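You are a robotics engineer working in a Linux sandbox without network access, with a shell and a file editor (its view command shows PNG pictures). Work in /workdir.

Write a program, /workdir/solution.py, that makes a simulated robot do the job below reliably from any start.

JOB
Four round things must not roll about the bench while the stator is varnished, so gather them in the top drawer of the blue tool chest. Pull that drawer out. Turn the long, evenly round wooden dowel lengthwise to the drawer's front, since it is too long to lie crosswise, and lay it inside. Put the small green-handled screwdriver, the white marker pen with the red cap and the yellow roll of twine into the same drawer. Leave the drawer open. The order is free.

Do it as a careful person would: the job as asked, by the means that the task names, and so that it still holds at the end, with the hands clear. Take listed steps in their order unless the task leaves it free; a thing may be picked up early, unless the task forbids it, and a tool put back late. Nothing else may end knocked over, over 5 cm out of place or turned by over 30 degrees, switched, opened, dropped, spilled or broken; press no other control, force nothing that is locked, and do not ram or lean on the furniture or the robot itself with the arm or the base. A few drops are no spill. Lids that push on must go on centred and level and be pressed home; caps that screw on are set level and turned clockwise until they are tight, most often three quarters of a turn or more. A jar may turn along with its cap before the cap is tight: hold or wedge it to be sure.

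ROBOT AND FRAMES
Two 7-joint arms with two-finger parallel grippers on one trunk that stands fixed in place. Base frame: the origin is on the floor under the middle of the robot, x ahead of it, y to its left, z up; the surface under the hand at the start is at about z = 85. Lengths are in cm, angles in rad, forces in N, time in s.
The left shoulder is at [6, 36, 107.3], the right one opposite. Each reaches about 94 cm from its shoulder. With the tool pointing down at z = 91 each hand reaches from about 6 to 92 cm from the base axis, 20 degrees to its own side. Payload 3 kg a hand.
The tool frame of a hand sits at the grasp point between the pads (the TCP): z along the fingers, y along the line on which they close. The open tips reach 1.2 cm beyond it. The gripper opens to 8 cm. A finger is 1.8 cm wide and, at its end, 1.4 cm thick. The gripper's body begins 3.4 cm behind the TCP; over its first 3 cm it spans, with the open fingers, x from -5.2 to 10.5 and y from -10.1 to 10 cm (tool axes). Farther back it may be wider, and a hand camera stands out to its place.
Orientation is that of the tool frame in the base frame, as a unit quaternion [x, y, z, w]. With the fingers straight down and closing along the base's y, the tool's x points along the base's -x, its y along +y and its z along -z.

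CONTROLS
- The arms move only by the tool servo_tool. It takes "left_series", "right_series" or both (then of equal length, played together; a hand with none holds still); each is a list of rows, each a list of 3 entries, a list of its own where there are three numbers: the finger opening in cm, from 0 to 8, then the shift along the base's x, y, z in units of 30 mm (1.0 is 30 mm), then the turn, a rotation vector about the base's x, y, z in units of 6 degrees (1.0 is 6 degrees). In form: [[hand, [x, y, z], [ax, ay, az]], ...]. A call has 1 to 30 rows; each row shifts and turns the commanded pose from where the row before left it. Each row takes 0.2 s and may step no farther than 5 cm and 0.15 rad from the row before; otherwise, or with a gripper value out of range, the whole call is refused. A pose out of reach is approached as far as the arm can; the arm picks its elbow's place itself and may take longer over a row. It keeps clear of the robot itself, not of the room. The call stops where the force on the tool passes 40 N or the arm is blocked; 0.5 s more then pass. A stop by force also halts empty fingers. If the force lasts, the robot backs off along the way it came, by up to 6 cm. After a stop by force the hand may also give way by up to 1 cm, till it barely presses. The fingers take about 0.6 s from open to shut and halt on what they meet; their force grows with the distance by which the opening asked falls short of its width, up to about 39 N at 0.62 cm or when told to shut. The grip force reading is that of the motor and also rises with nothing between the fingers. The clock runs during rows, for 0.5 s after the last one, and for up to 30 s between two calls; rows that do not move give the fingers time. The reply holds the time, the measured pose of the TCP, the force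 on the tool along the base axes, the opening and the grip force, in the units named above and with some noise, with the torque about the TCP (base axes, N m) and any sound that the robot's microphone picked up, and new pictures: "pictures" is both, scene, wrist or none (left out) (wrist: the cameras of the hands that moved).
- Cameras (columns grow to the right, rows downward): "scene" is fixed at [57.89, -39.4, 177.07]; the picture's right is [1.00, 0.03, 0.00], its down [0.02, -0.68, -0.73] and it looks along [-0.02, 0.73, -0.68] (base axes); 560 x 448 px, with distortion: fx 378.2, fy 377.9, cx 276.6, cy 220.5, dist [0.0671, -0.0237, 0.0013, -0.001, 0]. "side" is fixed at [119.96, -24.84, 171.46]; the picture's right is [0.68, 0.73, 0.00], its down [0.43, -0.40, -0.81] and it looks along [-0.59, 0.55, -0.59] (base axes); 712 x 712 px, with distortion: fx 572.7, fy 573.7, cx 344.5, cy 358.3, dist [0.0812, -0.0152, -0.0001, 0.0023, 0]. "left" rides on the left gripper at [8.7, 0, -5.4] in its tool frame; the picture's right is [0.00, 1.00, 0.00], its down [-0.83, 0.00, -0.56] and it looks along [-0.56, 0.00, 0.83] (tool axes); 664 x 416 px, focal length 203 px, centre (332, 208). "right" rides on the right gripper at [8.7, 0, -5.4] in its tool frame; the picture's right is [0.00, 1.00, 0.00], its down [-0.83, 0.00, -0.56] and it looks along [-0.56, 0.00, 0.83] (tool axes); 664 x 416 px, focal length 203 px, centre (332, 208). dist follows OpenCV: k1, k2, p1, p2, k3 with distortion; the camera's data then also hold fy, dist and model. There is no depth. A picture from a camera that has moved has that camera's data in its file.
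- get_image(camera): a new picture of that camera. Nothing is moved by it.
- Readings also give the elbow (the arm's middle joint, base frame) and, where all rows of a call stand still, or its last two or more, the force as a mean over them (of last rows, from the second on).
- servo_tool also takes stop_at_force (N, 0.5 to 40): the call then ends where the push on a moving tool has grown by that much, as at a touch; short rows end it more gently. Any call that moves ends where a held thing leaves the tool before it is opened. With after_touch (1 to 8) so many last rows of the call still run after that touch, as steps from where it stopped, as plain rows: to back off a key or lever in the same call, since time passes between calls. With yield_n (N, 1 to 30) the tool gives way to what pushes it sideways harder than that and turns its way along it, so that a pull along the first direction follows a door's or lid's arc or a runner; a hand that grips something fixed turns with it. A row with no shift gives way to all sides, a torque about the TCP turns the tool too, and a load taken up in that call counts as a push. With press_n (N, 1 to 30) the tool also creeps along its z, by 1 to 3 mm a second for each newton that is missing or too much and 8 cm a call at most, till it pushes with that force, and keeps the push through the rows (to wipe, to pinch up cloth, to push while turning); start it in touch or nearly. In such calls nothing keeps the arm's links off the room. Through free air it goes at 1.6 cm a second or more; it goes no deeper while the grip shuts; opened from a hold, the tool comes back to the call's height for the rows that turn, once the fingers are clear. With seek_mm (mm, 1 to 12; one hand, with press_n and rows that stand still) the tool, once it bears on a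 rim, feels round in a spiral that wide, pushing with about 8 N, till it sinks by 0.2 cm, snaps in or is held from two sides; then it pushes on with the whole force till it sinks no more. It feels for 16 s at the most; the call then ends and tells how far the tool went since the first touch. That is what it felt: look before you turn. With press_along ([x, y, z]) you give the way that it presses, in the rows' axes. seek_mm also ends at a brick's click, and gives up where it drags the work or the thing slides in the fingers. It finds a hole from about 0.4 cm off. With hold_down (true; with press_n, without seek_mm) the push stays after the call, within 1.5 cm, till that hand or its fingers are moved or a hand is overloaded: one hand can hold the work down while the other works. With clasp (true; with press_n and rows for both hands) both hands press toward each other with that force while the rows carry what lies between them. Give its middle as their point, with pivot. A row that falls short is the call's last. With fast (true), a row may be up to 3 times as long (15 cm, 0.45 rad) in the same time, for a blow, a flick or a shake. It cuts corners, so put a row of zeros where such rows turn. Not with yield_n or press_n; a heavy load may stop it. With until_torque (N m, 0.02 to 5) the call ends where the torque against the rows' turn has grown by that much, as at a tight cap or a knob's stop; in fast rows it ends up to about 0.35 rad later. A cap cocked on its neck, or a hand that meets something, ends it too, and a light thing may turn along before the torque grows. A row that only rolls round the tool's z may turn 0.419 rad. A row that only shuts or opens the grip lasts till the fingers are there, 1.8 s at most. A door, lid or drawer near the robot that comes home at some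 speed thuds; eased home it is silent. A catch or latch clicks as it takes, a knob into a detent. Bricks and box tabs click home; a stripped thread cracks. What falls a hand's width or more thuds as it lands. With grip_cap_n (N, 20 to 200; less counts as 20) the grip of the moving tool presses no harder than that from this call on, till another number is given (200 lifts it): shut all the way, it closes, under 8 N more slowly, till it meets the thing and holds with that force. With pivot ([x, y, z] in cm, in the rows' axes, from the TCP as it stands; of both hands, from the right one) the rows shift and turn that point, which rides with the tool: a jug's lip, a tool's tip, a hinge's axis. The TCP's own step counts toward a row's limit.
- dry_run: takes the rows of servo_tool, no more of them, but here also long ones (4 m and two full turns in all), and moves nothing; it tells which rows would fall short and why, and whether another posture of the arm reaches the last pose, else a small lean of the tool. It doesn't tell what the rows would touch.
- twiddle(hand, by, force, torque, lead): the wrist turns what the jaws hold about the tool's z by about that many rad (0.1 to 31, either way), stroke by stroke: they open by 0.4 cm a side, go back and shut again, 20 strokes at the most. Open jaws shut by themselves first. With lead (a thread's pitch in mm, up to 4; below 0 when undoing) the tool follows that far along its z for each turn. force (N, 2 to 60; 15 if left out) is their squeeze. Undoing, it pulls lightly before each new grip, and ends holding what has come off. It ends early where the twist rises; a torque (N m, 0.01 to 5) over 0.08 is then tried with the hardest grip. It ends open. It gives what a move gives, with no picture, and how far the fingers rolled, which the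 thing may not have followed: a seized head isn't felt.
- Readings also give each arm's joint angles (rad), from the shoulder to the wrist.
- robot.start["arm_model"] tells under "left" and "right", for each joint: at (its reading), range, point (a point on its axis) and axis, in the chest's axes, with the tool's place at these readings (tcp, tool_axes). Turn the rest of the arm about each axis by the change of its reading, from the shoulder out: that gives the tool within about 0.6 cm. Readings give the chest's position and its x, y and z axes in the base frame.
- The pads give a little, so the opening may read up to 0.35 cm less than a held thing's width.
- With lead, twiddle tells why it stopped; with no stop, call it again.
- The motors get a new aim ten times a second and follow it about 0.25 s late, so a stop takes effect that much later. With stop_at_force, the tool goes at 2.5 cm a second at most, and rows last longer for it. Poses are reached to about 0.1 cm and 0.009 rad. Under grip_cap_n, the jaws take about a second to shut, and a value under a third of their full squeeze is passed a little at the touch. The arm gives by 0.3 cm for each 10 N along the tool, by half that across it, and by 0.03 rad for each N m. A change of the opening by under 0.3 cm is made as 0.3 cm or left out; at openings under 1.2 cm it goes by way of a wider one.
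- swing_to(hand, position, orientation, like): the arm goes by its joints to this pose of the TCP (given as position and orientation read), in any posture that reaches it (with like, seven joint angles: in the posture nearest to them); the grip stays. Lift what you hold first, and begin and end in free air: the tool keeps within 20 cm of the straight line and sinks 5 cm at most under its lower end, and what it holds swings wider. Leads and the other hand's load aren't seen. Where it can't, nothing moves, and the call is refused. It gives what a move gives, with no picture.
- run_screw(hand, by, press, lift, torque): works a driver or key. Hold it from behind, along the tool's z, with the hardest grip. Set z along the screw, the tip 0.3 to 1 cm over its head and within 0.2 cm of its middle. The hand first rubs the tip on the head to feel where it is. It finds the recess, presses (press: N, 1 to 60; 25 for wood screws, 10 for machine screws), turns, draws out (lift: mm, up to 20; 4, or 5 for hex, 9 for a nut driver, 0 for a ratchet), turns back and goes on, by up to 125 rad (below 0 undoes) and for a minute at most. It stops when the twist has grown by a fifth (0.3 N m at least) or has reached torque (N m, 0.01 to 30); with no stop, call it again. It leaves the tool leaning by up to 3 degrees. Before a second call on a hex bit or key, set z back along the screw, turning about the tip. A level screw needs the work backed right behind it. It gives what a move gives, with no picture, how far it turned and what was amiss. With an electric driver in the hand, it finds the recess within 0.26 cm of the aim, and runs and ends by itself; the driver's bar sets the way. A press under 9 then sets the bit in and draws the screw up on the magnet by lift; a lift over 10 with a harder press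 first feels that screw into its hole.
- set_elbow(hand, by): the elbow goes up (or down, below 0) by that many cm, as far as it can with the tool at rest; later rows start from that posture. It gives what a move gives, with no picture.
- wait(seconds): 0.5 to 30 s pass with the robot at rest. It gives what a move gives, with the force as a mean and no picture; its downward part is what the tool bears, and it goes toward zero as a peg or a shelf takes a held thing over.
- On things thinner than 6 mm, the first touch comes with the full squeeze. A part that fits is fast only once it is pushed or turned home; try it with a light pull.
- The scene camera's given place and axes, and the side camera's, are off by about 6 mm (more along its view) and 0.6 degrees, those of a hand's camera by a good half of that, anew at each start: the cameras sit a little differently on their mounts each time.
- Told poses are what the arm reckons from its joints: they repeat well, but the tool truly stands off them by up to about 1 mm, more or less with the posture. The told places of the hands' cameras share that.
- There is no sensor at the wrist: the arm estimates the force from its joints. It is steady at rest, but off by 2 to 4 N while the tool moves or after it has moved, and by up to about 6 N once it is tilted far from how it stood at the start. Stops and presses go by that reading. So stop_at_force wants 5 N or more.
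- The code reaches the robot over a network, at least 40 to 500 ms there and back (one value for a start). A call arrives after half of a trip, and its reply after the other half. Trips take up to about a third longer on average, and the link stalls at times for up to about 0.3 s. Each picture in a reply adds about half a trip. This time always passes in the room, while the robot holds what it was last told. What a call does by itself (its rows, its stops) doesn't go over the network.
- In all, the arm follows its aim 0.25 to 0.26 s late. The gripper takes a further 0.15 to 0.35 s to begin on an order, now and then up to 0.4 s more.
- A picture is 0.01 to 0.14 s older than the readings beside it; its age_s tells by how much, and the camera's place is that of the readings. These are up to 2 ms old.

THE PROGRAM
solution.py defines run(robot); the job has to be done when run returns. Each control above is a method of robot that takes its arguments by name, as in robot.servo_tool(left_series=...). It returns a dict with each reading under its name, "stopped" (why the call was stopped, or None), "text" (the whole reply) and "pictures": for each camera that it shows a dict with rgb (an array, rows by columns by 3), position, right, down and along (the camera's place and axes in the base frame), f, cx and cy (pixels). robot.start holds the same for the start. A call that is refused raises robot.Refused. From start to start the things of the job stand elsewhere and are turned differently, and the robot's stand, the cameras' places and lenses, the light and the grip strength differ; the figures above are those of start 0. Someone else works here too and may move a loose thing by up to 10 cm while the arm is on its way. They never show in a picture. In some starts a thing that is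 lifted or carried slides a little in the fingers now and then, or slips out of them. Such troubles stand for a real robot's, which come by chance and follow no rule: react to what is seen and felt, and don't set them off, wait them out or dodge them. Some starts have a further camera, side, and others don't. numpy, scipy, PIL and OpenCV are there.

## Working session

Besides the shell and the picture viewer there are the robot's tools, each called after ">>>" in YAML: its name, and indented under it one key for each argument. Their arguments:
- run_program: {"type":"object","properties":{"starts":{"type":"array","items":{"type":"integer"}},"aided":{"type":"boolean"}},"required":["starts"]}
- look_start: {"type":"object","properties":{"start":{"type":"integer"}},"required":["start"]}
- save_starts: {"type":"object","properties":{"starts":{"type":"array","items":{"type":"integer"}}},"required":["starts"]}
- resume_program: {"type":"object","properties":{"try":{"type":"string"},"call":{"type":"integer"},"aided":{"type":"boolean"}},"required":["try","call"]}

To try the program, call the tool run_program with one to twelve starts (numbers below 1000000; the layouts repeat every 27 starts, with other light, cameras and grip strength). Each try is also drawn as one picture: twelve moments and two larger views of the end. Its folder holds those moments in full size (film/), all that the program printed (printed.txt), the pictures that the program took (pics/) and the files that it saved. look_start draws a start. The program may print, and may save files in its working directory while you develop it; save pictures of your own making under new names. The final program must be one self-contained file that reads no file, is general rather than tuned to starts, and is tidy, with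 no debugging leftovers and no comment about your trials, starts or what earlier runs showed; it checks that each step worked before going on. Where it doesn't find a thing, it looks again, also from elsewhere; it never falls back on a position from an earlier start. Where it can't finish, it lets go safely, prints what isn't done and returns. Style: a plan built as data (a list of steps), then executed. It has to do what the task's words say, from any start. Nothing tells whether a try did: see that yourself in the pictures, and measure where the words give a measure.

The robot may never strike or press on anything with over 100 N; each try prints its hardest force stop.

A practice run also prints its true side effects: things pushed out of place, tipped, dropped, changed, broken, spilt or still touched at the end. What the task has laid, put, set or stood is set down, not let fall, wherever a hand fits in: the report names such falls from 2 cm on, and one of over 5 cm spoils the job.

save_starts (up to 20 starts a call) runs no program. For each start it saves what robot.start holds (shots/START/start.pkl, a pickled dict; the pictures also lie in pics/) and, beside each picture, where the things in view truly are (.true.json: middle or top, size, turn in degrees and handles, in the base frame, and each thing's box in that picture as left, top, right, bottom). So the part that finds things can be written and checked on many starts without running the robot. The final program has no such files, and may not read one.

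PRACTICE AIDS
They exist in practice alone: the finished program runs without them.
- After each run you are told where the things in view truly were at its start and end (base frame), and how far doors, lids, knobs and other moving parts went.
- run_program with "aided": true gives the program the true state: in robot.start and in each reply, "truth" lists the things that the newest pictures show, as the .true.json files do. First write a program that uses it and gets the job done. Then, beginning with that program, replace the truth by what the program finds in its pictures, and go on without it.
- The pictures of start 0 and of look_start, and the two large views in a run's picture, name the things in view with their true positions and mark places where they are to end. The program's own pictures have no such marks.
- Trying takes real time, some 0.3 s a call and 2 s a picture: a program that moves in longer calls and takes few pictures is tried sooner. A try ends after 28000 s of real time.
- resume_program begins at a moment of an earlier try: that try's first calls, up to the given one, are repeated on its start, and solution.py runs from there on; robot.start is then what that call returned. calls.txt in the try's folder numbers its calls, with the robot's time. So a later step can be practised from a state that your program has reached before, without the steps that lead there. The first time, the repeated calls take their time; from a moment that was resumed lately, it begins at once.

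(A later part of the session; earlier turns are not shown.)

```bash
cd /workdir/dev && cat p4_plan.py
```

```text
# ---------------------------------------------------------------- choosing grasps and places

LEAST_CLEARANCE = 0.35
RELEASE_PLAY = 0.8
REGRASP_COST = 6.0
FLAT = 3.2


def cheapest(candidates, *surcharges, limit=np.inf):
    """Yield (cost, item) from the cheapest on. Each surcharge is asked only when needed; None rules an item out."""
    heap = [(cost, order, 0, item) for order, (cost, item) in enumerate(candidates)]
    heapq.heapify(heap)
    while heap and heap[0][0] < limit:
        cost, order, stage, item = heapq.heappop(heap)
        if stage == len(surcharges):
            yield cost, item
        elif (extra := surcharges[stage](item)) is not None:
            heapq.heappush(heap, (cost + extra, order, stage + 1, item))


def tightness(clearance, wanted, weight):
    return None if clearance < LEAST_CLEARANCE else weight * max(0.0, 1 - clearance / wanted) ** 2


@dataclass(frozen=True)
class Grasp:
    """A way to take a thing: where along it, with the camera toward which end, and how the hand is turned."""
    along: float
    way: int
    pitch: float
    roll: float
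    skew: float
    play: float
    run_up: float

    def opening(self, kind):
        width = (2 * kind.radius_at(self.along) + 1.8 * abs(np.sin(self.skew))) / np.cos(self.skew)
        return round(min(WIDE_OPEN, width + self.play), 1)

    def fits(self, kind, gap):
        """Whether shut fingers with this gap have the thing between them."""
        return gap > 0.2 and abs(gap + kind.give - 2 * kind.radius_at(self.along)) < 0.7

    def pose(self, thing):
        """The pose that reaches as far round the lying thing as its floor lets the fingertips."""
        lengthwise = self.way * turn(UP, self.skew) @ thing.axis
        axes = turn(lengthwise, self.roll) @ pointing_down(lengthwise, self.pitch)
        pose = Pose(thing.at(self.along), axes)
        lowest = pose.world(finger_points(self.opening(thing.kind)))[:, 2].min()
        return pose.backed(max(0.0, (thing.floor_z + 0.2 - lowest) / -axes[2, 2]))

    def straightened(self, thing, share=1.0):
        """The thing as the shutting fingers turn it."""
        axis = turn(UP, share * self.skew) @ thing.axis
        return replace(thing, axis=axis, middle=thing.at(self.along) - self.along * axis)

    def held(self, thing):
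        """The thing in tool axes once the fingers have shut on it."""
        return self.pose(thing).take(self.straightened(thing))


def grasp_candidates(kind):
    places = kind.best_grip + np.append(0, np.outer([1, 1.5, 2, 3.5, 5, 7.5, 10, 12.5], [-1, 1]))
    for along, way, pitch, roll, skew, play, run_up in product(
            places[np.abs(places) < kind.half_length - 1], (-1, 1), np.radians([0, -15, 15, -30, 30, -45, 45]),
            np.radians([0, -12, 12, -24, 24]), np.radians([0, -18, 18, -35, 35]), (3.0, 1.6), (7.0, 18.0)):
        cost = 0.4 * abs(along - kind.best_grip) + 4 * abs(pitch) + 6 * abs(roll) + 7 * abs(skew)
        cost += 0.8 * (play < 2) + 0.3 * (run_up > 10) + 6 * (not kind.grips[0] <= along <= kind.grips[1])
        if cost < 16 and not (skew and kind is TWINE):
            yield cost, Grasp(along, way, pitch, roll, skew, play, run_up)


@dataclass(frozen=True)
class Spot:
    """Where a thing is meant to lie in the drawer: how far behind the front wall, and where along it."""
    behind: float
    along: float
    lengthwise: bool


SPOTS = {SCREWDRIVER: Spot(10.0, -17.0, False), MARKER: Spot(7.8, -12.3, False),
         TWINE: Spot(11.0, -6.3, False), DOWEL: Spot(4.9, 6.5, True)}


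def lying_in_drawer(kind, chest, behind, along, angle):
    return Thing(kind, chest.world(chest.front_wall - behind, along, Chest.FLOOR + kind.radius),
                 heading(chest.angle + angle))


class Planner:
    """Chooses paths that keep the hand and its load clear of what is known to be there."""

    def __init__(self, arm, chest, relief, others, bad_poses):
        self.arm, self.chest, self.relief, self.others, self.bad_poses = arm, chest, relief, others, bad_poses
        self.place_costs = {}

    def distance(self, points):
        """Distance from all but the floors. Flat clutter counts as soft: it is only worth avoiding."""
        distance = self.relief.distance(points) - 0.3
        low = points[:, 2] < BENCH_Z + FLAT
        distance[low] = np.maximum(distance[low] + 1.2, LEAST_CLEARANCE)
        for thing in self.others:
            near = np.abs(points[:, 2] - thing.middle[2]) < thing.kind.radius + 3
            distance[near] = np.minimum(distance[near], thing.distance(points[near]))
        return np.minimum(distance, self.chest_distance(points))

    def chest_distance(self, points):
        local = self.chest.local(points)
        distance = np.maximum(local[:, 0] - self.chest.drawn - Chest.PULL_REACH, local[:, 2] - Chest.HEIGHT)
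        near = distance < 9
        if near.any():
            distance[near] = self.chest.distance(points[near], floor=False)
        return distance

    def clearance(self, poses, opening, held=None, distance=None):
        """The least distance of the hand, the wrist and the load from anything, over the poses."""
        distance = distance or self.distance
        shape = np.vstack([BODY_POINTS, finger_points(opening)] + ([held.skin()] if held else []))
        least = np.inf
        for pose in poses:
            centres, radii = self.arm.spheres(pose)
            points = pose.world(shape)
            least = min(least, distance(points).min(), (distance(centres) - radii).min(),
                        points[:len(BODY_POINTS), 2].min() - BENCH_Z)
            if least < LEAST_CLEARANCE:
                break
        return least

    def strain(self, path):
        """The cost of coming near the arm's limits or near a pose that has failed before."""
        slack = min(self.arm.slack(pose) for pose in path)
        if slack < 0:
            return None
        return 1.5 * (1 - slack) + 4 * sum(path[0].near(bad, 1.3, 0.2) for bad in self.bad_poses)

    def way_up(self, pose, held, run_up):
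        """From a pose at the bench to the carrying height, round the open drawer if that is overhead."""
        path = [pose, pose.backed(run_up)]
        local = self.chest.local(path[-1].world(np.vstack([BODY_POINTS, held.skin()])))
        beneath = (np.abs(local[:, 1]) < Chest.HALF_WIDTH + 2) & (local[:, 2] < Chest.PANEL_TOP + 2)
        outward = self.chest.drawn + Chest.PULL_REACH + 2.5 - local[beneath, 0].min(initial=np.inf)
        if outward > 0:
            path.append(path[-1].shifted(outward * self.chest.out))
        path.append(path[-1].at_height(max(path[-1].position[2], BENCH_Z + 25)))
        return path + [self.arm.within_reach(path[-1].at_height(CARRY_Z))]

    def grasp_path(self, thing, grasp):
        """The path from the grasp up to the carrying height."""
        pose = grasp.pose(thing)
        if thing.floor_z > BENCH_Z + 1:
            return [pose, pose.backed(7.0), pose.backed(7.0).at_height(CARRY_Z)]
        return self.way_up(pose, grasp.held(thing), grasp.run_up)

    def grasp_cost(self, thing, grasp):
        pose = grasp.pose(thing)
        if np.linalg.norm(thing.at(grasp.along) - pose.position) > 0.85 or self.arm.slack(pose) < 0:
            return None
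        if thing.distance(pose.world(BODY_POINTS)).min() < LEAST_CLEARANCE:
            return None
        if grasp.skew:
            swept = np.vstack([grasp.straightened(thing, share).skin() for share in (0.5, 1.0)])
            if self.distance(np.vstack([swept, swept + FLAT * UP])).min() < 0:
                return None
        return tightness(self.clearance([pose], grasp.opening(thing.kind)), 2.0, 9)

    def lifting_cost(self, thing, grasp):
        path = self.grasp_path(thing, grasp)
        poses, opening = self.arm.between(path, 3.0, 0.2), grasp.opening(thing.kind)
        clearance = min(self.clearance(poses[1:2], opening), self.clearance(poses[2:], opening, grasp.held(thing)))
        return None if clearance < LEAST_CLEARANCE else self.strain(path)

    def stowing_cost(self, thing, grasp):
        """What it costs to get the thing into the drawer once it is held that way."""
        key = (grasp.along, grasp.way, grasp.pitch)
        if key not in self.place_costs:
            self.place_costs[key] = REGRASP_COST
            if thing.kind.grips[0] <= grasp.along <= thing.kind.grips[1]:
                self.place_costs[key] = next(self.drawer_paths(grasp.held(thing), REGRASP_COST), (REGRASP_COST,))[0]
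        return self.place_costs[key]

    def grasp(self, thing):
        """The best grasp; None if there is no room for any."""
        surcharges = [partial(cost, thing) for cost in (self.grasp_cost, self.stowing_cost, self.lifting_cost)]
        return next((grasp for _, grasp in cheapest(grasp_candidates(thing.kind), *surcharges)), None)

    @staticmethod
    def laying_pose(held, middle, axis, roll=0.0):
        """The pose of the hand that lays the thing level at that place."""
        axes = turn(axis, roll) @ frame(axis, -UP) @ frame(held.axis, UP).T
        return Pose(middle - axes @ held.middle, axes)

    def way_in(self, pose, held):
        """From a pose on the drawer's floor back up. An end that goes under the chest's top slides in first."""
        path = [pose, pose.shifted(0.9 * UP)]
        thing = path[-1].carry(held)
        way = -1 if thing.axis @ self.chest.out > 0 else 1
        inward, nose = way * thing.axis, thing.at(way * thing.kind.half_length)
        under, slope = 1.1 - self.chest.local(nose)[0], -inward @ self.chest.out
        if under > 0.4 and slope > 0.5:
            dip = thing.kind.radius - thing.kind.radius_at(way * thing.kind.half_length)
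            for tilt, back in ((0.29, 0.6), (0.37, under / slope)):
                tilted = path[1].turned(turn(np.cross(UP, inward), tilt), nose)
                path.append(tilted.shifted(-back * inward - dip * UP))
        top = path[-1].shifted((CARRY_Z - path[1].position[2]) * UP)
        return path + [path[-1].shifted(5.0 * UP), self.arm.within_reach(top)]

    def drawer_paths(self, held, limit=20.0):
        """Yield (cost, path from the drawer's floor upward) for the ways to lay the held thing in the drawer."""
        kind, chest, spot = held.kind, self.chest, SPOTS[held.kind]
        opening = round(2 * kind.radius + RELEASE_PLAY, 1)
        reserved = [lying_in_drawer(thing.kind, chest, SPOTS[thing.kind].behind, SPOTS[thing.kind].along,
                                    np.pi / (2 if SPOTS[thing.kind].lengthwise else 1))
                    for thing in self.others if thing.middle[2] < chest.floor_z]

        def path_for(behind, along, angle, roll):
            thing = lying_in_drawer(kind, chest, behind, along, angle)
            return self.way_in(self.laying_pose(held, thing.middle, thing.axis, roll), held)

        def path_cost(path, distance, load):
            clearance = self.clearance(path[:1], opening, load, distance)
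            if clearance >= LEAST_CLEARANCE:
                poses = self.arm.between(path[1:-2], 1.5, 0.1) + path[-2:]
                clearance = min(clearance, self.clearance(poses, opening - RELEASE_PLAY, load, distance))
            if path[0].world(finger_points(opening))[:, 2].min() < chest.floor_z - 0.3:
                return None
            return tightness(clearance, 1.0, 8)

        @lru_cache(maxsize=None)
        def cost_in_empty_drawer(behind, angle, roll):
            return path_cost(path_for(behind, 0.0, angle, roll), self.chest_distance, held)

        @lru_cache(maxsize=None)
        def cost_of_room(behind, along, angle):
            """It should keep off the places of the things to come; at a pinch it may nudge one that lies there."""
            skin = lying_in_drawer(kind, chest, behind, along, angle).skin()
            return sum(min(most, 10 * max(0, 0.8 - thing.distance(skin).min()) ** 2)
                       for things, most in ((self.others, np.inf), (reserved, 5)) for thing in things)

        def cost_among_contents(place):
            path = path_for(*place)
            strain = self.strain(path)
            cost = None if strain is None else path_cost(path, self.distance, None)
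            return None if cost is None else strain + max(0, cost - cost_in_empty_drawer(place[0], *place[2:]))

        candidates = []
        for angle, roll in product(np.radians(range(0, 360, 10)), (0.0, -0.17, 0.17) if kind is TWINE else (0.0,)):
            askew = np.arcsin(abs(np.cos(angle) if spot.lengthwise else np.sin(angle)))
            if askew < (0.2 if spot.lengthwise else 0.6):
                deep, wide = kind.half_length * np.abs(heading(angle)[:2])
                depths, places = spot.behind + np.arange(-16, 16, 0.4), spot.along + np.arange(-35, 35, 0.7)
                for behind, along in product(depths[(depths > deep + 0.4) & (depths < Chest.INNER_DEPTH - deep - 0.4)],
                                             places[np.abs(places) < Chest.INNER_HALF_WIDTH - wide - 1.4]):
                    cost = 0.3 * abs(behind - spot.behind) + 0.25 * abs(along - spot.along)
                    candidates.append((cost + (30 if spot.lengthwise else 3) * askew + 5 * abs(roll),
                                       (behind, along, angle, roll)))
        for cost, place in cheapest(candidates, lambda place: cost_in_empty_drawer(place[0], *place[2:]),
                                    lambda place: cost_of_room(*place[:3]), cost_among_contents, limit=limit):
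            yield cost, path_for(*place)

    def bench_path(self, held):
        """The path from a bare place of the bench upward, for laying the thing where it is easy to take anew."""
        kind, near = held.kind, at_height(self.arm.pose.position, BENCH_Z + held.kind.radius)
        easy = Grasp(kind.best_grip, -1, 0.0, 0.0, 0.0, 3.0, 7.0)

        def path_for(thing):
            return self.way_up(self.laying_pose(held, thing.middle, thing.axis), held, 7.0)

        def cost_of_room(thing):
            return tightness(np.minimum(self.distance(thing.skin()), self.relief.inland(thing.skin())).min(), 4.0, 9)

        def cost_of_handling(thing):
            path = path_for(thing)
            costs = [self.strain(path), self.strain([easy.pose(thing)]), self.grasp_cost(thing, easy)]
            if None not in costs:
                clearance = self.clearance(self.arm.between(path, 4.0, 0.2), easy.opening(kind), held)
                costs.append(tightness(clearance, 3.0, 9))
            return None if None in costs else sum(costs)

        middles = Grid(near, (27, 27), 3.0).points(near[2]).reshape(-1, 3)
        candidates = [(0.02 * np.linalg.norm(middle - near), Thing(kind, middle, heading(angle)))
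                      for middle in middles[self.relief.inland(middles) > 1] for angle in np.radians(range(0, 360, 20))]
        for _, thing in cheapest(candidates, cost_of_room, cost_of_handling):
            return path_for(thing)
        raise Trouble(f"there is no free place to put the {kind.name} down")
```

```bash
cd /workdir/dev && cat p5_job.py; echo ------; cat p9_debug.py
```

```text
# ---------------------------------------------------------------- the job

# Where the hand stands to survey the bench (x, y), and which way its camera looks (degrees).
SURVEY = [(44, 44, 45), (42, 33, 15), (40, 22, 0), (41, 11, 0), (38, 0, -10), (39, -10, -20), (36, -20, -30),
          (45, -17, -35), (52, -8, -60), (57, 3, -90), (60, 14, -135), (60, 26, -170), (56, 36, -150)]
SURVEY_Z = BENCH_Z + 39.0
RIGHT_ARM_PARKED = np.array([20.0, -58.0, 138.0])
BENCH_AREA = Grid((60, 15), (42, 65), 0.4)
CLEAR_FIT = 0.5


class Job:
    """The robot, what it has seen so far, and the actions that the plan is made of."""

    def __init__(self, robot):
        self.robot = robot
        self.arm, self.idle_arm = Arm(robot, "left"), Arm(robot, "right")
        self.relief = self.chest = self.held = self.came_by = self.aim = None
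        self.chest_measured = False
        self.on_bench, self.in_drawer = {}, {}
        self.way_out, self.bad_poses = [], []

    def planner(self, kind):
        others = [thing for things in (self.on_bench, self.in_drawer) for thing in things.values()
                  if thing.kind is not kind]
        return Planner(self.arm, self.chest, self.relief, others, self.bad_poses)

    def is_stowed(self, kind):
        """Whether it was seen in the drawer, and turned as it should be."""
        if kind not in self.in_drawer:
            return False
        return not SPOTS[kind].lengthwise or abs(self.in_drawer[kind].axis @ self.chest.out) < np.sin(np.radians(15))

    # ---- looking

    def survey(self):
        """Look over the whole bench for its relief, the chest and the things that are not yet in the drawer."""
        arm = self.arm
        views = [arm.look_from(Pose(np.array([x, y, SURVEY_Z]), pointing_down(-heading(np.radians(degrees)))))
                 for x, y, degrees in SURVEY]
        if not self.chest_measured:
            arm.mounting_error = calibrate(views)
            views = [View(view.picture, view.gap, arm.mounting_error) for view in views]
            fixed = [View(self.robot.get_image(camera=name)["pictures"][name])
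                     for name in self.robot.start["pictures"] if name in ("scene", "side")]
            self.chest = find_chest(fixed + views, np.mean([view.position for view in views], axis=0))
        views = [view.past(self.chest) for view in views]
        relief = Relief(views)
        relief.leave_out(self.chest, 4.0)
        for kind in SPOTS:
            if kind not in self.in_drawer:
                self.on_bench[kind] = thing = find_thing(kind, views, BENCH_AREA, BENCH_Z)
                if thing.fit > CLEAR_FIT:
                    relief.leave_out(thing, 1.2 + 0.5 * kind.radius)
        self.relief = relief

    def look_at_chest(self, spots):
        """Views down onto the chest from spots given in its own axes."""
        return [self.arm.look_from(Pose(self.chest.world(*spot), pointing_down(self.chest.out))) for spot in spots]

    def measure(self):
        chest = measure_chest(self.chest, self.look_at_chest([(22, -4, 42), (14, -16, 46), (12, 2, 42)]))
        if chest.fit < 0.35:
            self.relief = None
            raise Trouble("the tool chest was not seen clearly")
        self.chest, self.chest_measured = chest, True

    def inspect_drawer(self):
        """See how far the drawer is out and what lies in it."""
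        views = self.look_at_chest([(9, -13, 40), (9, 1, 39)])
        drawn = measure_drawer(self.chest, views).drawn
        if abs(drawn - self.chest.drawn) > 1:
            self.chest = replace(self.chest, drawn=min(drawn, Chest.TRAVEL))
        chest = self.chest
        floor = Grid(chest.world(chest.front_wall - 9, 0, 0), (9, Chest.INNER_HALF_WIDTH), 0.3, chest.angle)
        sightings = [find_thing(kind, views, floor, chest.floor_z) for kind in SPOTS]
        self.in_drawer = {thing.kind: thing for thing in sightings if thing.fit > CLEAR_FIT and chest.holds(thing)}
        for kind in self.in_drawer:
            self.on_bench.pop(kind, None)

    def sight_near(self, kind, place):
        """The thing as seen from above that place, from one side or another; None if it is not there."""
        toward_shoulder = unit(at_height(self.arm.shoulder - place, 0))
        for side, back in ((toward_shoulder, 4), (self.chest.out, 10)):
            view = self.arm.look_from(Pose(at_height(place + back * side, CARRY_Z), pointing_down(side)))
            thing = find_thing(kind, [view.past(self.chest)], Grid(place, (18, 18), 0.3), BENCH_Z)
            if thing.fit > CLEAR_FIT:
                self.on_bench[kind] = thing
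                return thing
        return None

    def sight(self, kind):
        if kind in self.in_drawer:
            self.inspect_drawer()
        if kind in self.in_drawer:
            return self.in_drawer[kind]
        thing = kind in self.on_bench and self.sight_near(kind, self.on_bench[kind].middle)
        if not thing:
            self.survey()
            thing = self.sight_near(kind, self.on_bench[kind].middle)
        if not thing:
            raise Trouble(f"the {kind.name} was not found")
        return thing

    # ---- acting

    def park(self):
        self.idle_arm.move(Pose(RIGHT_ARM_PARKED, self.idle_arm.pose.axes))

    def leave(self):
        """Go back up into free air along the way that was noted on coming."""
        while self.way_out:
            self.arm.move(self.way_out[0], step=2.0)
            self.way_out.pop(0)

    def open_drawer(self):
        arm, chest = self.arm, self.chest
        on_pull = Pose(chest.world(chest.drawn + Chest.PULL_REACH - 0.5, 0, Chest.PULL_TOP - Chest.PULL_HEIGHT / 2),
                       frame(-chest.out, -chest.side))
        turning = arm.within_reach(on_pull.backed(Chest.TRAVEL - chest.drawn + 6).at_height(CARRY_Z + 3), 20)
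        upright = Pose(turning.position, pointing_down(-chest.side))
        arm.go_home()
        arm.opening = Chest.PULL_HEIGHT + 1.7
        for pose in (upright, turning):
            arm.move(pose)
            arm.raise_elbow()
        arm.move(on_pull.backed(9), on_pull.backed(4))
        self.way_out = [on_pull.backed(9), turning, upright]
        if arm.feel(on_pull, force=8):
            self.chest_measured = False
            raise Trouble("the fingers met something in front of the pull")
        start = arm.pose
        arm.grip(0)
        gripped = abs(arm.gap - Chest.PULL_HEIGHT) < 0.6
        if gripped and arm.play(arm.rows([start.backed(Chest.TRAVEL - chest.drawn - 0.8)], 0.5, 0.1),
                                stop_at_force=25, yield_n=8):
            arm.feel(arm.pose.backed(2.0), force=8, step=0.15)
        pulled = (arm.pose.position - start.position) @ chest.out
        self.chest = replace(chest, drawn=min(Chest.TRAVEL, chest.drawn + pulled))
        arm.grip(Chest.PULL_HEIGHT + 1.7)
        self.way_out = [arm.pose.backed(5), turning, upright]
        self.leave()
        arm.go_home()
        self.inspect_drawer()

    def hover(self, thing, grasp, planner):
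        """Bring the open fingers over the thing, and give its place as seen from there."""
        arm, path = self.arm, planner.grasp_path(thing, grasp)
        arm.opening, self.aim = grasp.opening(thing.kind), path[0]
        arm.move(path[-1])
        arm.raise_elbow()
        self.way_out = path[2:]
        if arm.feel(*path[-2:0:-1], force=12, step=1.0):
            raise Trouble(f"the hand met something on its way to the {thing.kind.name}")
        seen = refine_lying(thing, [arm.look()])
        # From so near, the picture shows its sides better than its ends.
        seen = replace(seen, middle=seen.at(np.clip((thing.middle - seen.middle) @ seen.axis, -1.5, 1.5)))
        if seen.fit < 0.33 or seen.offset_from(thing) > 1.2:
            raise Trouble(f"the {thing.kind.name} is no longer where it was seen")
        return seen

    def pick(self, kind):
        """Take the thing up. One that the fingers had to turn straight is left lying, to be taken anew."""
        arm, thing = self.arm, self.sight(kind)
        planner = self.planner(kind)
        grasp = planner.grasp(thing)
        if not grasp:
            self.survey()
            raise Trouble(f"there is no room to grasp the {kind.name}")
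        thing = self.hover(thing, grasp, planner)
        path = planner.grasp_path(thing, grasp)
        self.way_out = path[1:]
        if arm.feel(path[0].backed(5), path[0], force=7):
            if not arm.pose.near(path[0], 0.6, 0.1):
                raise Trouble(f"the fingers met something beside the {kind.name}")
            arm.move(arm.pose.shifted(0.2 * UP))
        arm.grip(0)
        if not grasp.fits(kind, arm.gap):
            arm.grip(grasp.opening(kind))
            raise Trouble(f"the fingers missed the {kind.name}")
        if grasp.skew:
            arm.grip(grasp.opening(kind))
        else:
            self.held, self.came_by = grasp.held(thing), path
        self.leave()
        if self.held and not grasp.fits(kind, arm.gap):
            raise Trouble(f"the {kind.name} has slipped")

    def lay(self, path):
        """Follow the path down till the held thing lies on its floor, let go and rise."""
        arm, kind, self.aim = self.arm, self.held.kind, path[0]
        arm.move(path[-1], step=2.5)
        arm.raise_elbow()
        self.way_out = path[2:]
        touched = arm.feel(*path[-2:0:-1], path[0].shifted(0.7 * UP), force=8)
        if touched and not arm.pose.near(path[0], 2.0, 0.15):
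            raise Trouble(f"the {kind.name} met something on its way down")
        if not touched and not arm.feel(path[0].shifted(-1.5 * UP), force=5, step=0.12):
            raise Trouble(f"the {kind.name} did not come to rest")
        self.release()
        self.way_out = [arm.pose.shifted(6 * UP), arm.within_reach(arm.pose.at_height(CARRY_Z))]
        self.leave()

    def release(self):
        self.arm.grip(2 * self.held.kind.radius + RELEASE_PLAY)
        self.held = None

    def put_down(self, path):
        self.on_bench[self.held.kind] = path[0].carry(self.held)
        self.lay(path)

    def stow(self, kind):
        """Lay the thing in the drawer, by way of a free place of the bench if it needs another grasp for that."""
        for _ in range(4):
            self.pick(kind)
            if self.held:
                planner = self.planner(kind)
                for _, path in planner.drawer_paths(self.held):
                    self.lay(path)
                    return self.inspect_drawer()
                self.put_down(planner.bench_path(self.held))

    def withdraw(self):
        self.inspect_drawer()
        self.arm.move(self.arm.home)

    # ---- after trouble

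    def recover(self):
        """Get back into free air with nothing in the fingers; what is still held goes back where it lay."""
        arm, load = self.arm, self.held
        arm.wait(1.0)
        if load and arm.gap < 0.2:
            self.on_bench[load.kind] = replace(load, middle=at_height(arm.pose.position, BENCH_Z))
            self.held = None
        elif self.aim:
            self.bad_poses.append(self.aim)
        self.leave()
        if self.held:
            self.put_down(self.came_by)
        if load:
            self.inspect_drawer()

    def let_go(self):
        """The last resort: lower what is held till it rests, open the fingers and rise."""
        arm, self.way_out = self.arm, []
        if self.held:
            arm.feel(arm.pose.at_height(BENCH_Z + FINGERTIP))
            self.release()
        arm.move(arm.pose.backed(4), arm.pose.backed(4).at_height(CARRY_Z + 5), step=2.0)


# ---------------------------------------------------------------- the plan

@dataclass(frozen=True)
class Step:
    """One step of the plan. The steps after a needed one wait till it is done."""
    goal: str
    action: Callable[[Job], None]
    done: Callable[[Job], bool]
    needed: bool = False


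PLAN = [
    Step("park the right arm", Job.park,
         lambda job: np.linalg.norm(job.idle_arm.pose.position - RIGHT_ARM_PARKED) < 5, needed=True),
    Step("survey the bench", Job.survey, lambda job: job.relief is not None, needed=True),
    Step("measure the tool chest", Job.measure, lambda job: job.chest_measured, needed=True),
    Step("pull the top drawer out", Job.open_drawer,
         lambda job: job.chest is not None and job.chest.drawn > Chest.TRAVEL - 1, needed=True),
    *[Step(f"lay the {kind.name} in the drawer", partial(Job.stow, kind=kind), partial(Job.is_stowed, kind=kind))
      for kind in SPOTS],
    Step("take the hands clear", Job.withdraw, lambda job: job.arm.pose.near(job.arm.home, 3, 0.2)),
]
ROUNDS, TRIES_PER_ROUND = 3, 3
REMEDIES = (Job.recover, Job.recover, Job.let_go)


def attempt(job, action):
    """Run the action; False if it ran into trouble."""
    try:
        action(job)
    except (Trouble, job.robot.Refused) as trouble:
        print(f"Trouble: {trouble}")
        return False
    return True


def run(robot):
    job = Job(robot)
    for _, (number, step), _ in product(range(ROUNDS), enumerate(PLAN), range(TRIES_PER_ROUND)):
        ready = all(earlier.done(job) for earlier in PLAN[:number] if earlier.needed)
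        if ready and not step.done(job) and not attempt(job, step.action):
            if not any(attempt(job, remedy) for remedy in REMEDIES):
                break
    for step in PLAN:
        if not step.done(job):
            print(f"Not done: {step.goal}")
------


# ---- debug
import time as _time, pickle as _pickle, traceback as _tb, json as _json
np.set_printoptions(precision=2, suppress=True, linewidth=200)
_LOG = open("log.txt", "w")
_NAMES = {DOWEL: 'wooden dowel', TWINE: 'lacing twine roll', MARKER: 'marker pen', SCREWDRIVER: 'small screwdriver'}
_T = {}
_N = [0]; _K = [0]; _P = {}
_JOB = [None]
def _log(*a):
    print(*a, file=_LOG); _LOG.flush()
def _truth(o):
    tr = o.get('truth') if isinstance(o, dict) else None
    if tr:
        for t in (tr['things'] if isinstance(tr, dict) else tr): _T[t['name']] = t
def _err(th):
    s = '%s %s yaw%.0f f%.2f' % (th.kind.name[:6], th.middle, np.degrees(bearing(th.axis)), th.fit)
    t = _T.get(_NAMES[th.kind])
    if t:
        a = np.radians(t['yaw'] + (90 if th.kind is TWINE else 0)); d = heading(a); e = th.middle - t['centre']
        da = np.degrees(bearing(th.axis) - a); p = 180 if th.kind.two_ended else 360; da = (da + p / 2) % p - p / 2
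        s += ' err(%.1f %.1f %.1f %.0f)' % (e @ d, e @ np.cross(UP, d), e[2], da)
    return s
def _fmt(v):
    if isinstance(v, Thing): return _err(v)
    if isinstance(v, Chest):
        s = 'chest %s %.2f drawn %.2f f%.2f' % (v.origin, np.degrees(v.angle), v.drawn, v.fit)
        if 'h0' in _T: s += ' err %s' % (v.local(_T['h0']) - [3.4, 0, 24.2])
        return s
    if isinstance(v, Grasp): return 'Grasp(t%.1f way%d p%.0f r%.0f k%.0f play%.1f run%.0f)' % (v.along, v.way, *np.degrees([v.pitch, v.roll, v.skew]), v.play, v.run_up)
    if isinstance(v, Pose):
        c = _JOB[0].chest if _JOB[0] else None
        return 'P%s%s z%s x%.0f' % (v.position, c.local(v.position) if c else '', v.axes[:, 2], np.degrees(bearing(v.axes[:, 0])))
    if isinstance(v, Kind): return v.name
    if isinstance(v, (tuple, list)): return '(' + ', '.join(_fmt(x) for x in v) + ')'
    return str(v)
class _Proxy:
    def __init__(s, r): s._r = r; s.start = r.start; s.Refused = r.Refused; _truth(r.start); d = _T.get('top tool chest drawer'); (d and _T.update(h0=np.array(d['handles'][0])))
    def __getattr__(s, n):
        f = getattr(s._r, n)
        def g(**kw):
            o = f(**kw); _N[0] += 1; _truth(o)
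            if n == 'servo_tool' and 'left_series' in kw:
                c = _JOB[0].chest if _JOB[0] else None; p = np.array(o['left_position'])
                _log('  #%d t%.0f n%d %s p%s%s F%s gap%.2f/%.0f q%s e%s %s' % (_N[0], o['time_s'], len(kw['left_series']), {k[:5]: v for k, v in kw.items() if k != 'left_series'} or '', p, c.local(p) if c else '', np.round(o['left_contact_force'], 0), o['left_finger_gap'], o['left_grip_force'], np.round(o['left_joint angles'], 1), np.round(o['left_elbow']), (o['stopped'] or '').replace('the force on the tool changed by as much as was asked', 'TOUCH')[:110]), *[v for k, v in o.items() if 'reach' in k], *[l for l in o['text'].split('\n') if 'sound' in l.lower() or 'heard' in l.lower()])
            elif n == 'get_image':
                if kw['camera'] == 'left': _K[0] += 1
                j = _JOB[0]; h = j.held if j else None; t = _T.get(_NAMES[h.kind]) if h else None
                _log('  #%d pic k%d' % (_N[0], _K[0]))
                if t: _log('  TRUE inhand k%d' % _K[0], (np.array(t['centre']) - j.arm.pose.position) @ j.arm.pose.axes, {k: v for k, v in t.items() if k not in ('name', 'centre', 'box', 'size', 'handles', 'kind')})
                for nm, t in _T.items():
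                    if nm in _NAMES.values():
                        if nm in _P and np.linalg.norm(np.array(t['centre']) - _P[nm]) > 0.45 and not (h and _NAMES[h.kind] == nm): _log('  TRUE moved', nm, _P[nm], '->', np.array(t['centre']), t['yaw'])
                        _P[nm] = np.array(t['centre'])
            elif n != 'servo_tool': _log('  #%d' % _N[0], n, 't%.0f' % o['time_s'], o['left_position'], 'gap', o['left_finger_gap'], np.round(o['left_joint angles'], 1), np.round(o['left_elbow']), o['stopped'] or '', *[l for l in o['text'].split('\n') if 'sound' in l.lower() or 'heard' in l.lower()])
            return o
        return g
def _trace(owner, name, result=True):
    f = getattr(owner, name) if owner else globals()[name]
    def g(*a, **k):
        t = _time.process_time()
        if owner is Job: _JOB[0] = a[0]; _log('>', name, _fmt([x for x in a[1:] if isinstance(x, (Kind, Pose, Thing))]))
        try: r = f(*a, **k)
        except Trouble as e: _log('! %s: %s' % (name, e)); raise
        if result: _log('<', name, _fmt(r), '[%.1fs]' % (_time.process_time() - t))
        return r
    setattr(owner, name, g) if owner else globals().__setitem__(name, g)
for _n in ('calibrate', 'find_chest', 'measure_chest', 'measure_drawer', 'find_thing'): _trace(None, _n)
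for _n in [n for n in vars(Job) if callable(getattr(Job, n)) and not n.startswith('_') and n not in ('planner', 'grips', 'give_up_on', 'release') and not n.startswith('is_')]: _trace(Job, _n, False)
for _n in ('grasp', 'bench_path'): _trace(Planner, _n)
_rf = refine
def refine(thing, views, moves, *a, **k):
    import sys
    r = _rf(thing, views, moves, *a, **k)
    fr = sys._getframe(1); names = [fr.f_code.co_name, fr.f_back.f_code.co_name]
    if 'find_thing' not in names and '<listcomp>' not in names: _log('< refine', names, _fmt(r), 'moved %.2f' % r.offset_from(thing), ('inhand %s %s <- %s %s' % (_JOB[0].arm.pose.take(r).middle, _JOB[0].arm.pose.take(r).axis, _JOB[0].held.middle, _JOB[0].held.axis)) if _JOB[0].held else '')
    return r
_dp = Planner.drawer_paths
def _drawer_paths(self, held, *a, **k):
    t = _time.process_time()
    for c, p in _dp(self, held, *a, **k):
        th = p[0].carry(held)
        _log('  place cost %.2f at %s ang %.0f n%d [%.1fs]' % (c, self.chest.local(th.middle), np.degrees(wrap(bearing(th.axis) - self.chest.angle)), len(p), _time.process_time() - t)); yield c, p
    _log('  no more places [%.1fs]' % (_time.process_time() - t))
Planner.drawer_paths = _drawer_paths
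_run = run
def run(robot):
    try: _run(_Proxy(robot))
    except Exception:
        _log(_tb.format_exc()); print('CRASH')
    j = _JOB[0]
    if j is not None and j.relief is not None:
        cv2.imwrite('relief.png', cv2.applyColorMap(np.uint8(np.sqrt(j.relief.heights / 32) * 255), cv2.COLORMAP_TURBO))
        np.savez_compressed('state.npz', heights=j.relief.heights, err=j.arm.mounting_error, origin=j.chest.origin, angle=j.chest.angle)

_rel = Job.release
def _release(self):
    if self.robot.start.get('truth'): self.arm.look(); _log('  belief', self.held.middle)
    _rel(self)
Job.release = _release
REMEDIES = (Job.recover, Job.recover, Job.let_go)
# injected drops: DROP maps the start's first left x reading to nothing; all starts share the rule
_DROPS = {}
_lay = Job.lay
def _lay_drop(self, path):
    k = self.held.kind
    if _DROPS.get(k) and path[0].position[2] > 100:
        frac = _DROPS.pop(k); arm = self.arm
        ps = arm.between([arm.pose, path[-1]], 2.5, 0.1); arm.move(ps[min(len(ps) - 1, int(frac * len(ps)))])
        _log('INJECT drop', k.name, self.chest.local(arm.pose.position))
        arm.grip(2 * k.radius + 0.8); arm.wait(0.5); arm.grip(0); raise Trouble('injected drop')
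    return _lay(self, path)
Job.lay = _lay_drop
#INJECT
PLAN[:] = [replace(s, action=(getattr(Job, s.action.__name__) if hasattr(s.action, '__name__') else partial(Job.stow, **s.action.keywords))) for s in PLAN]
```

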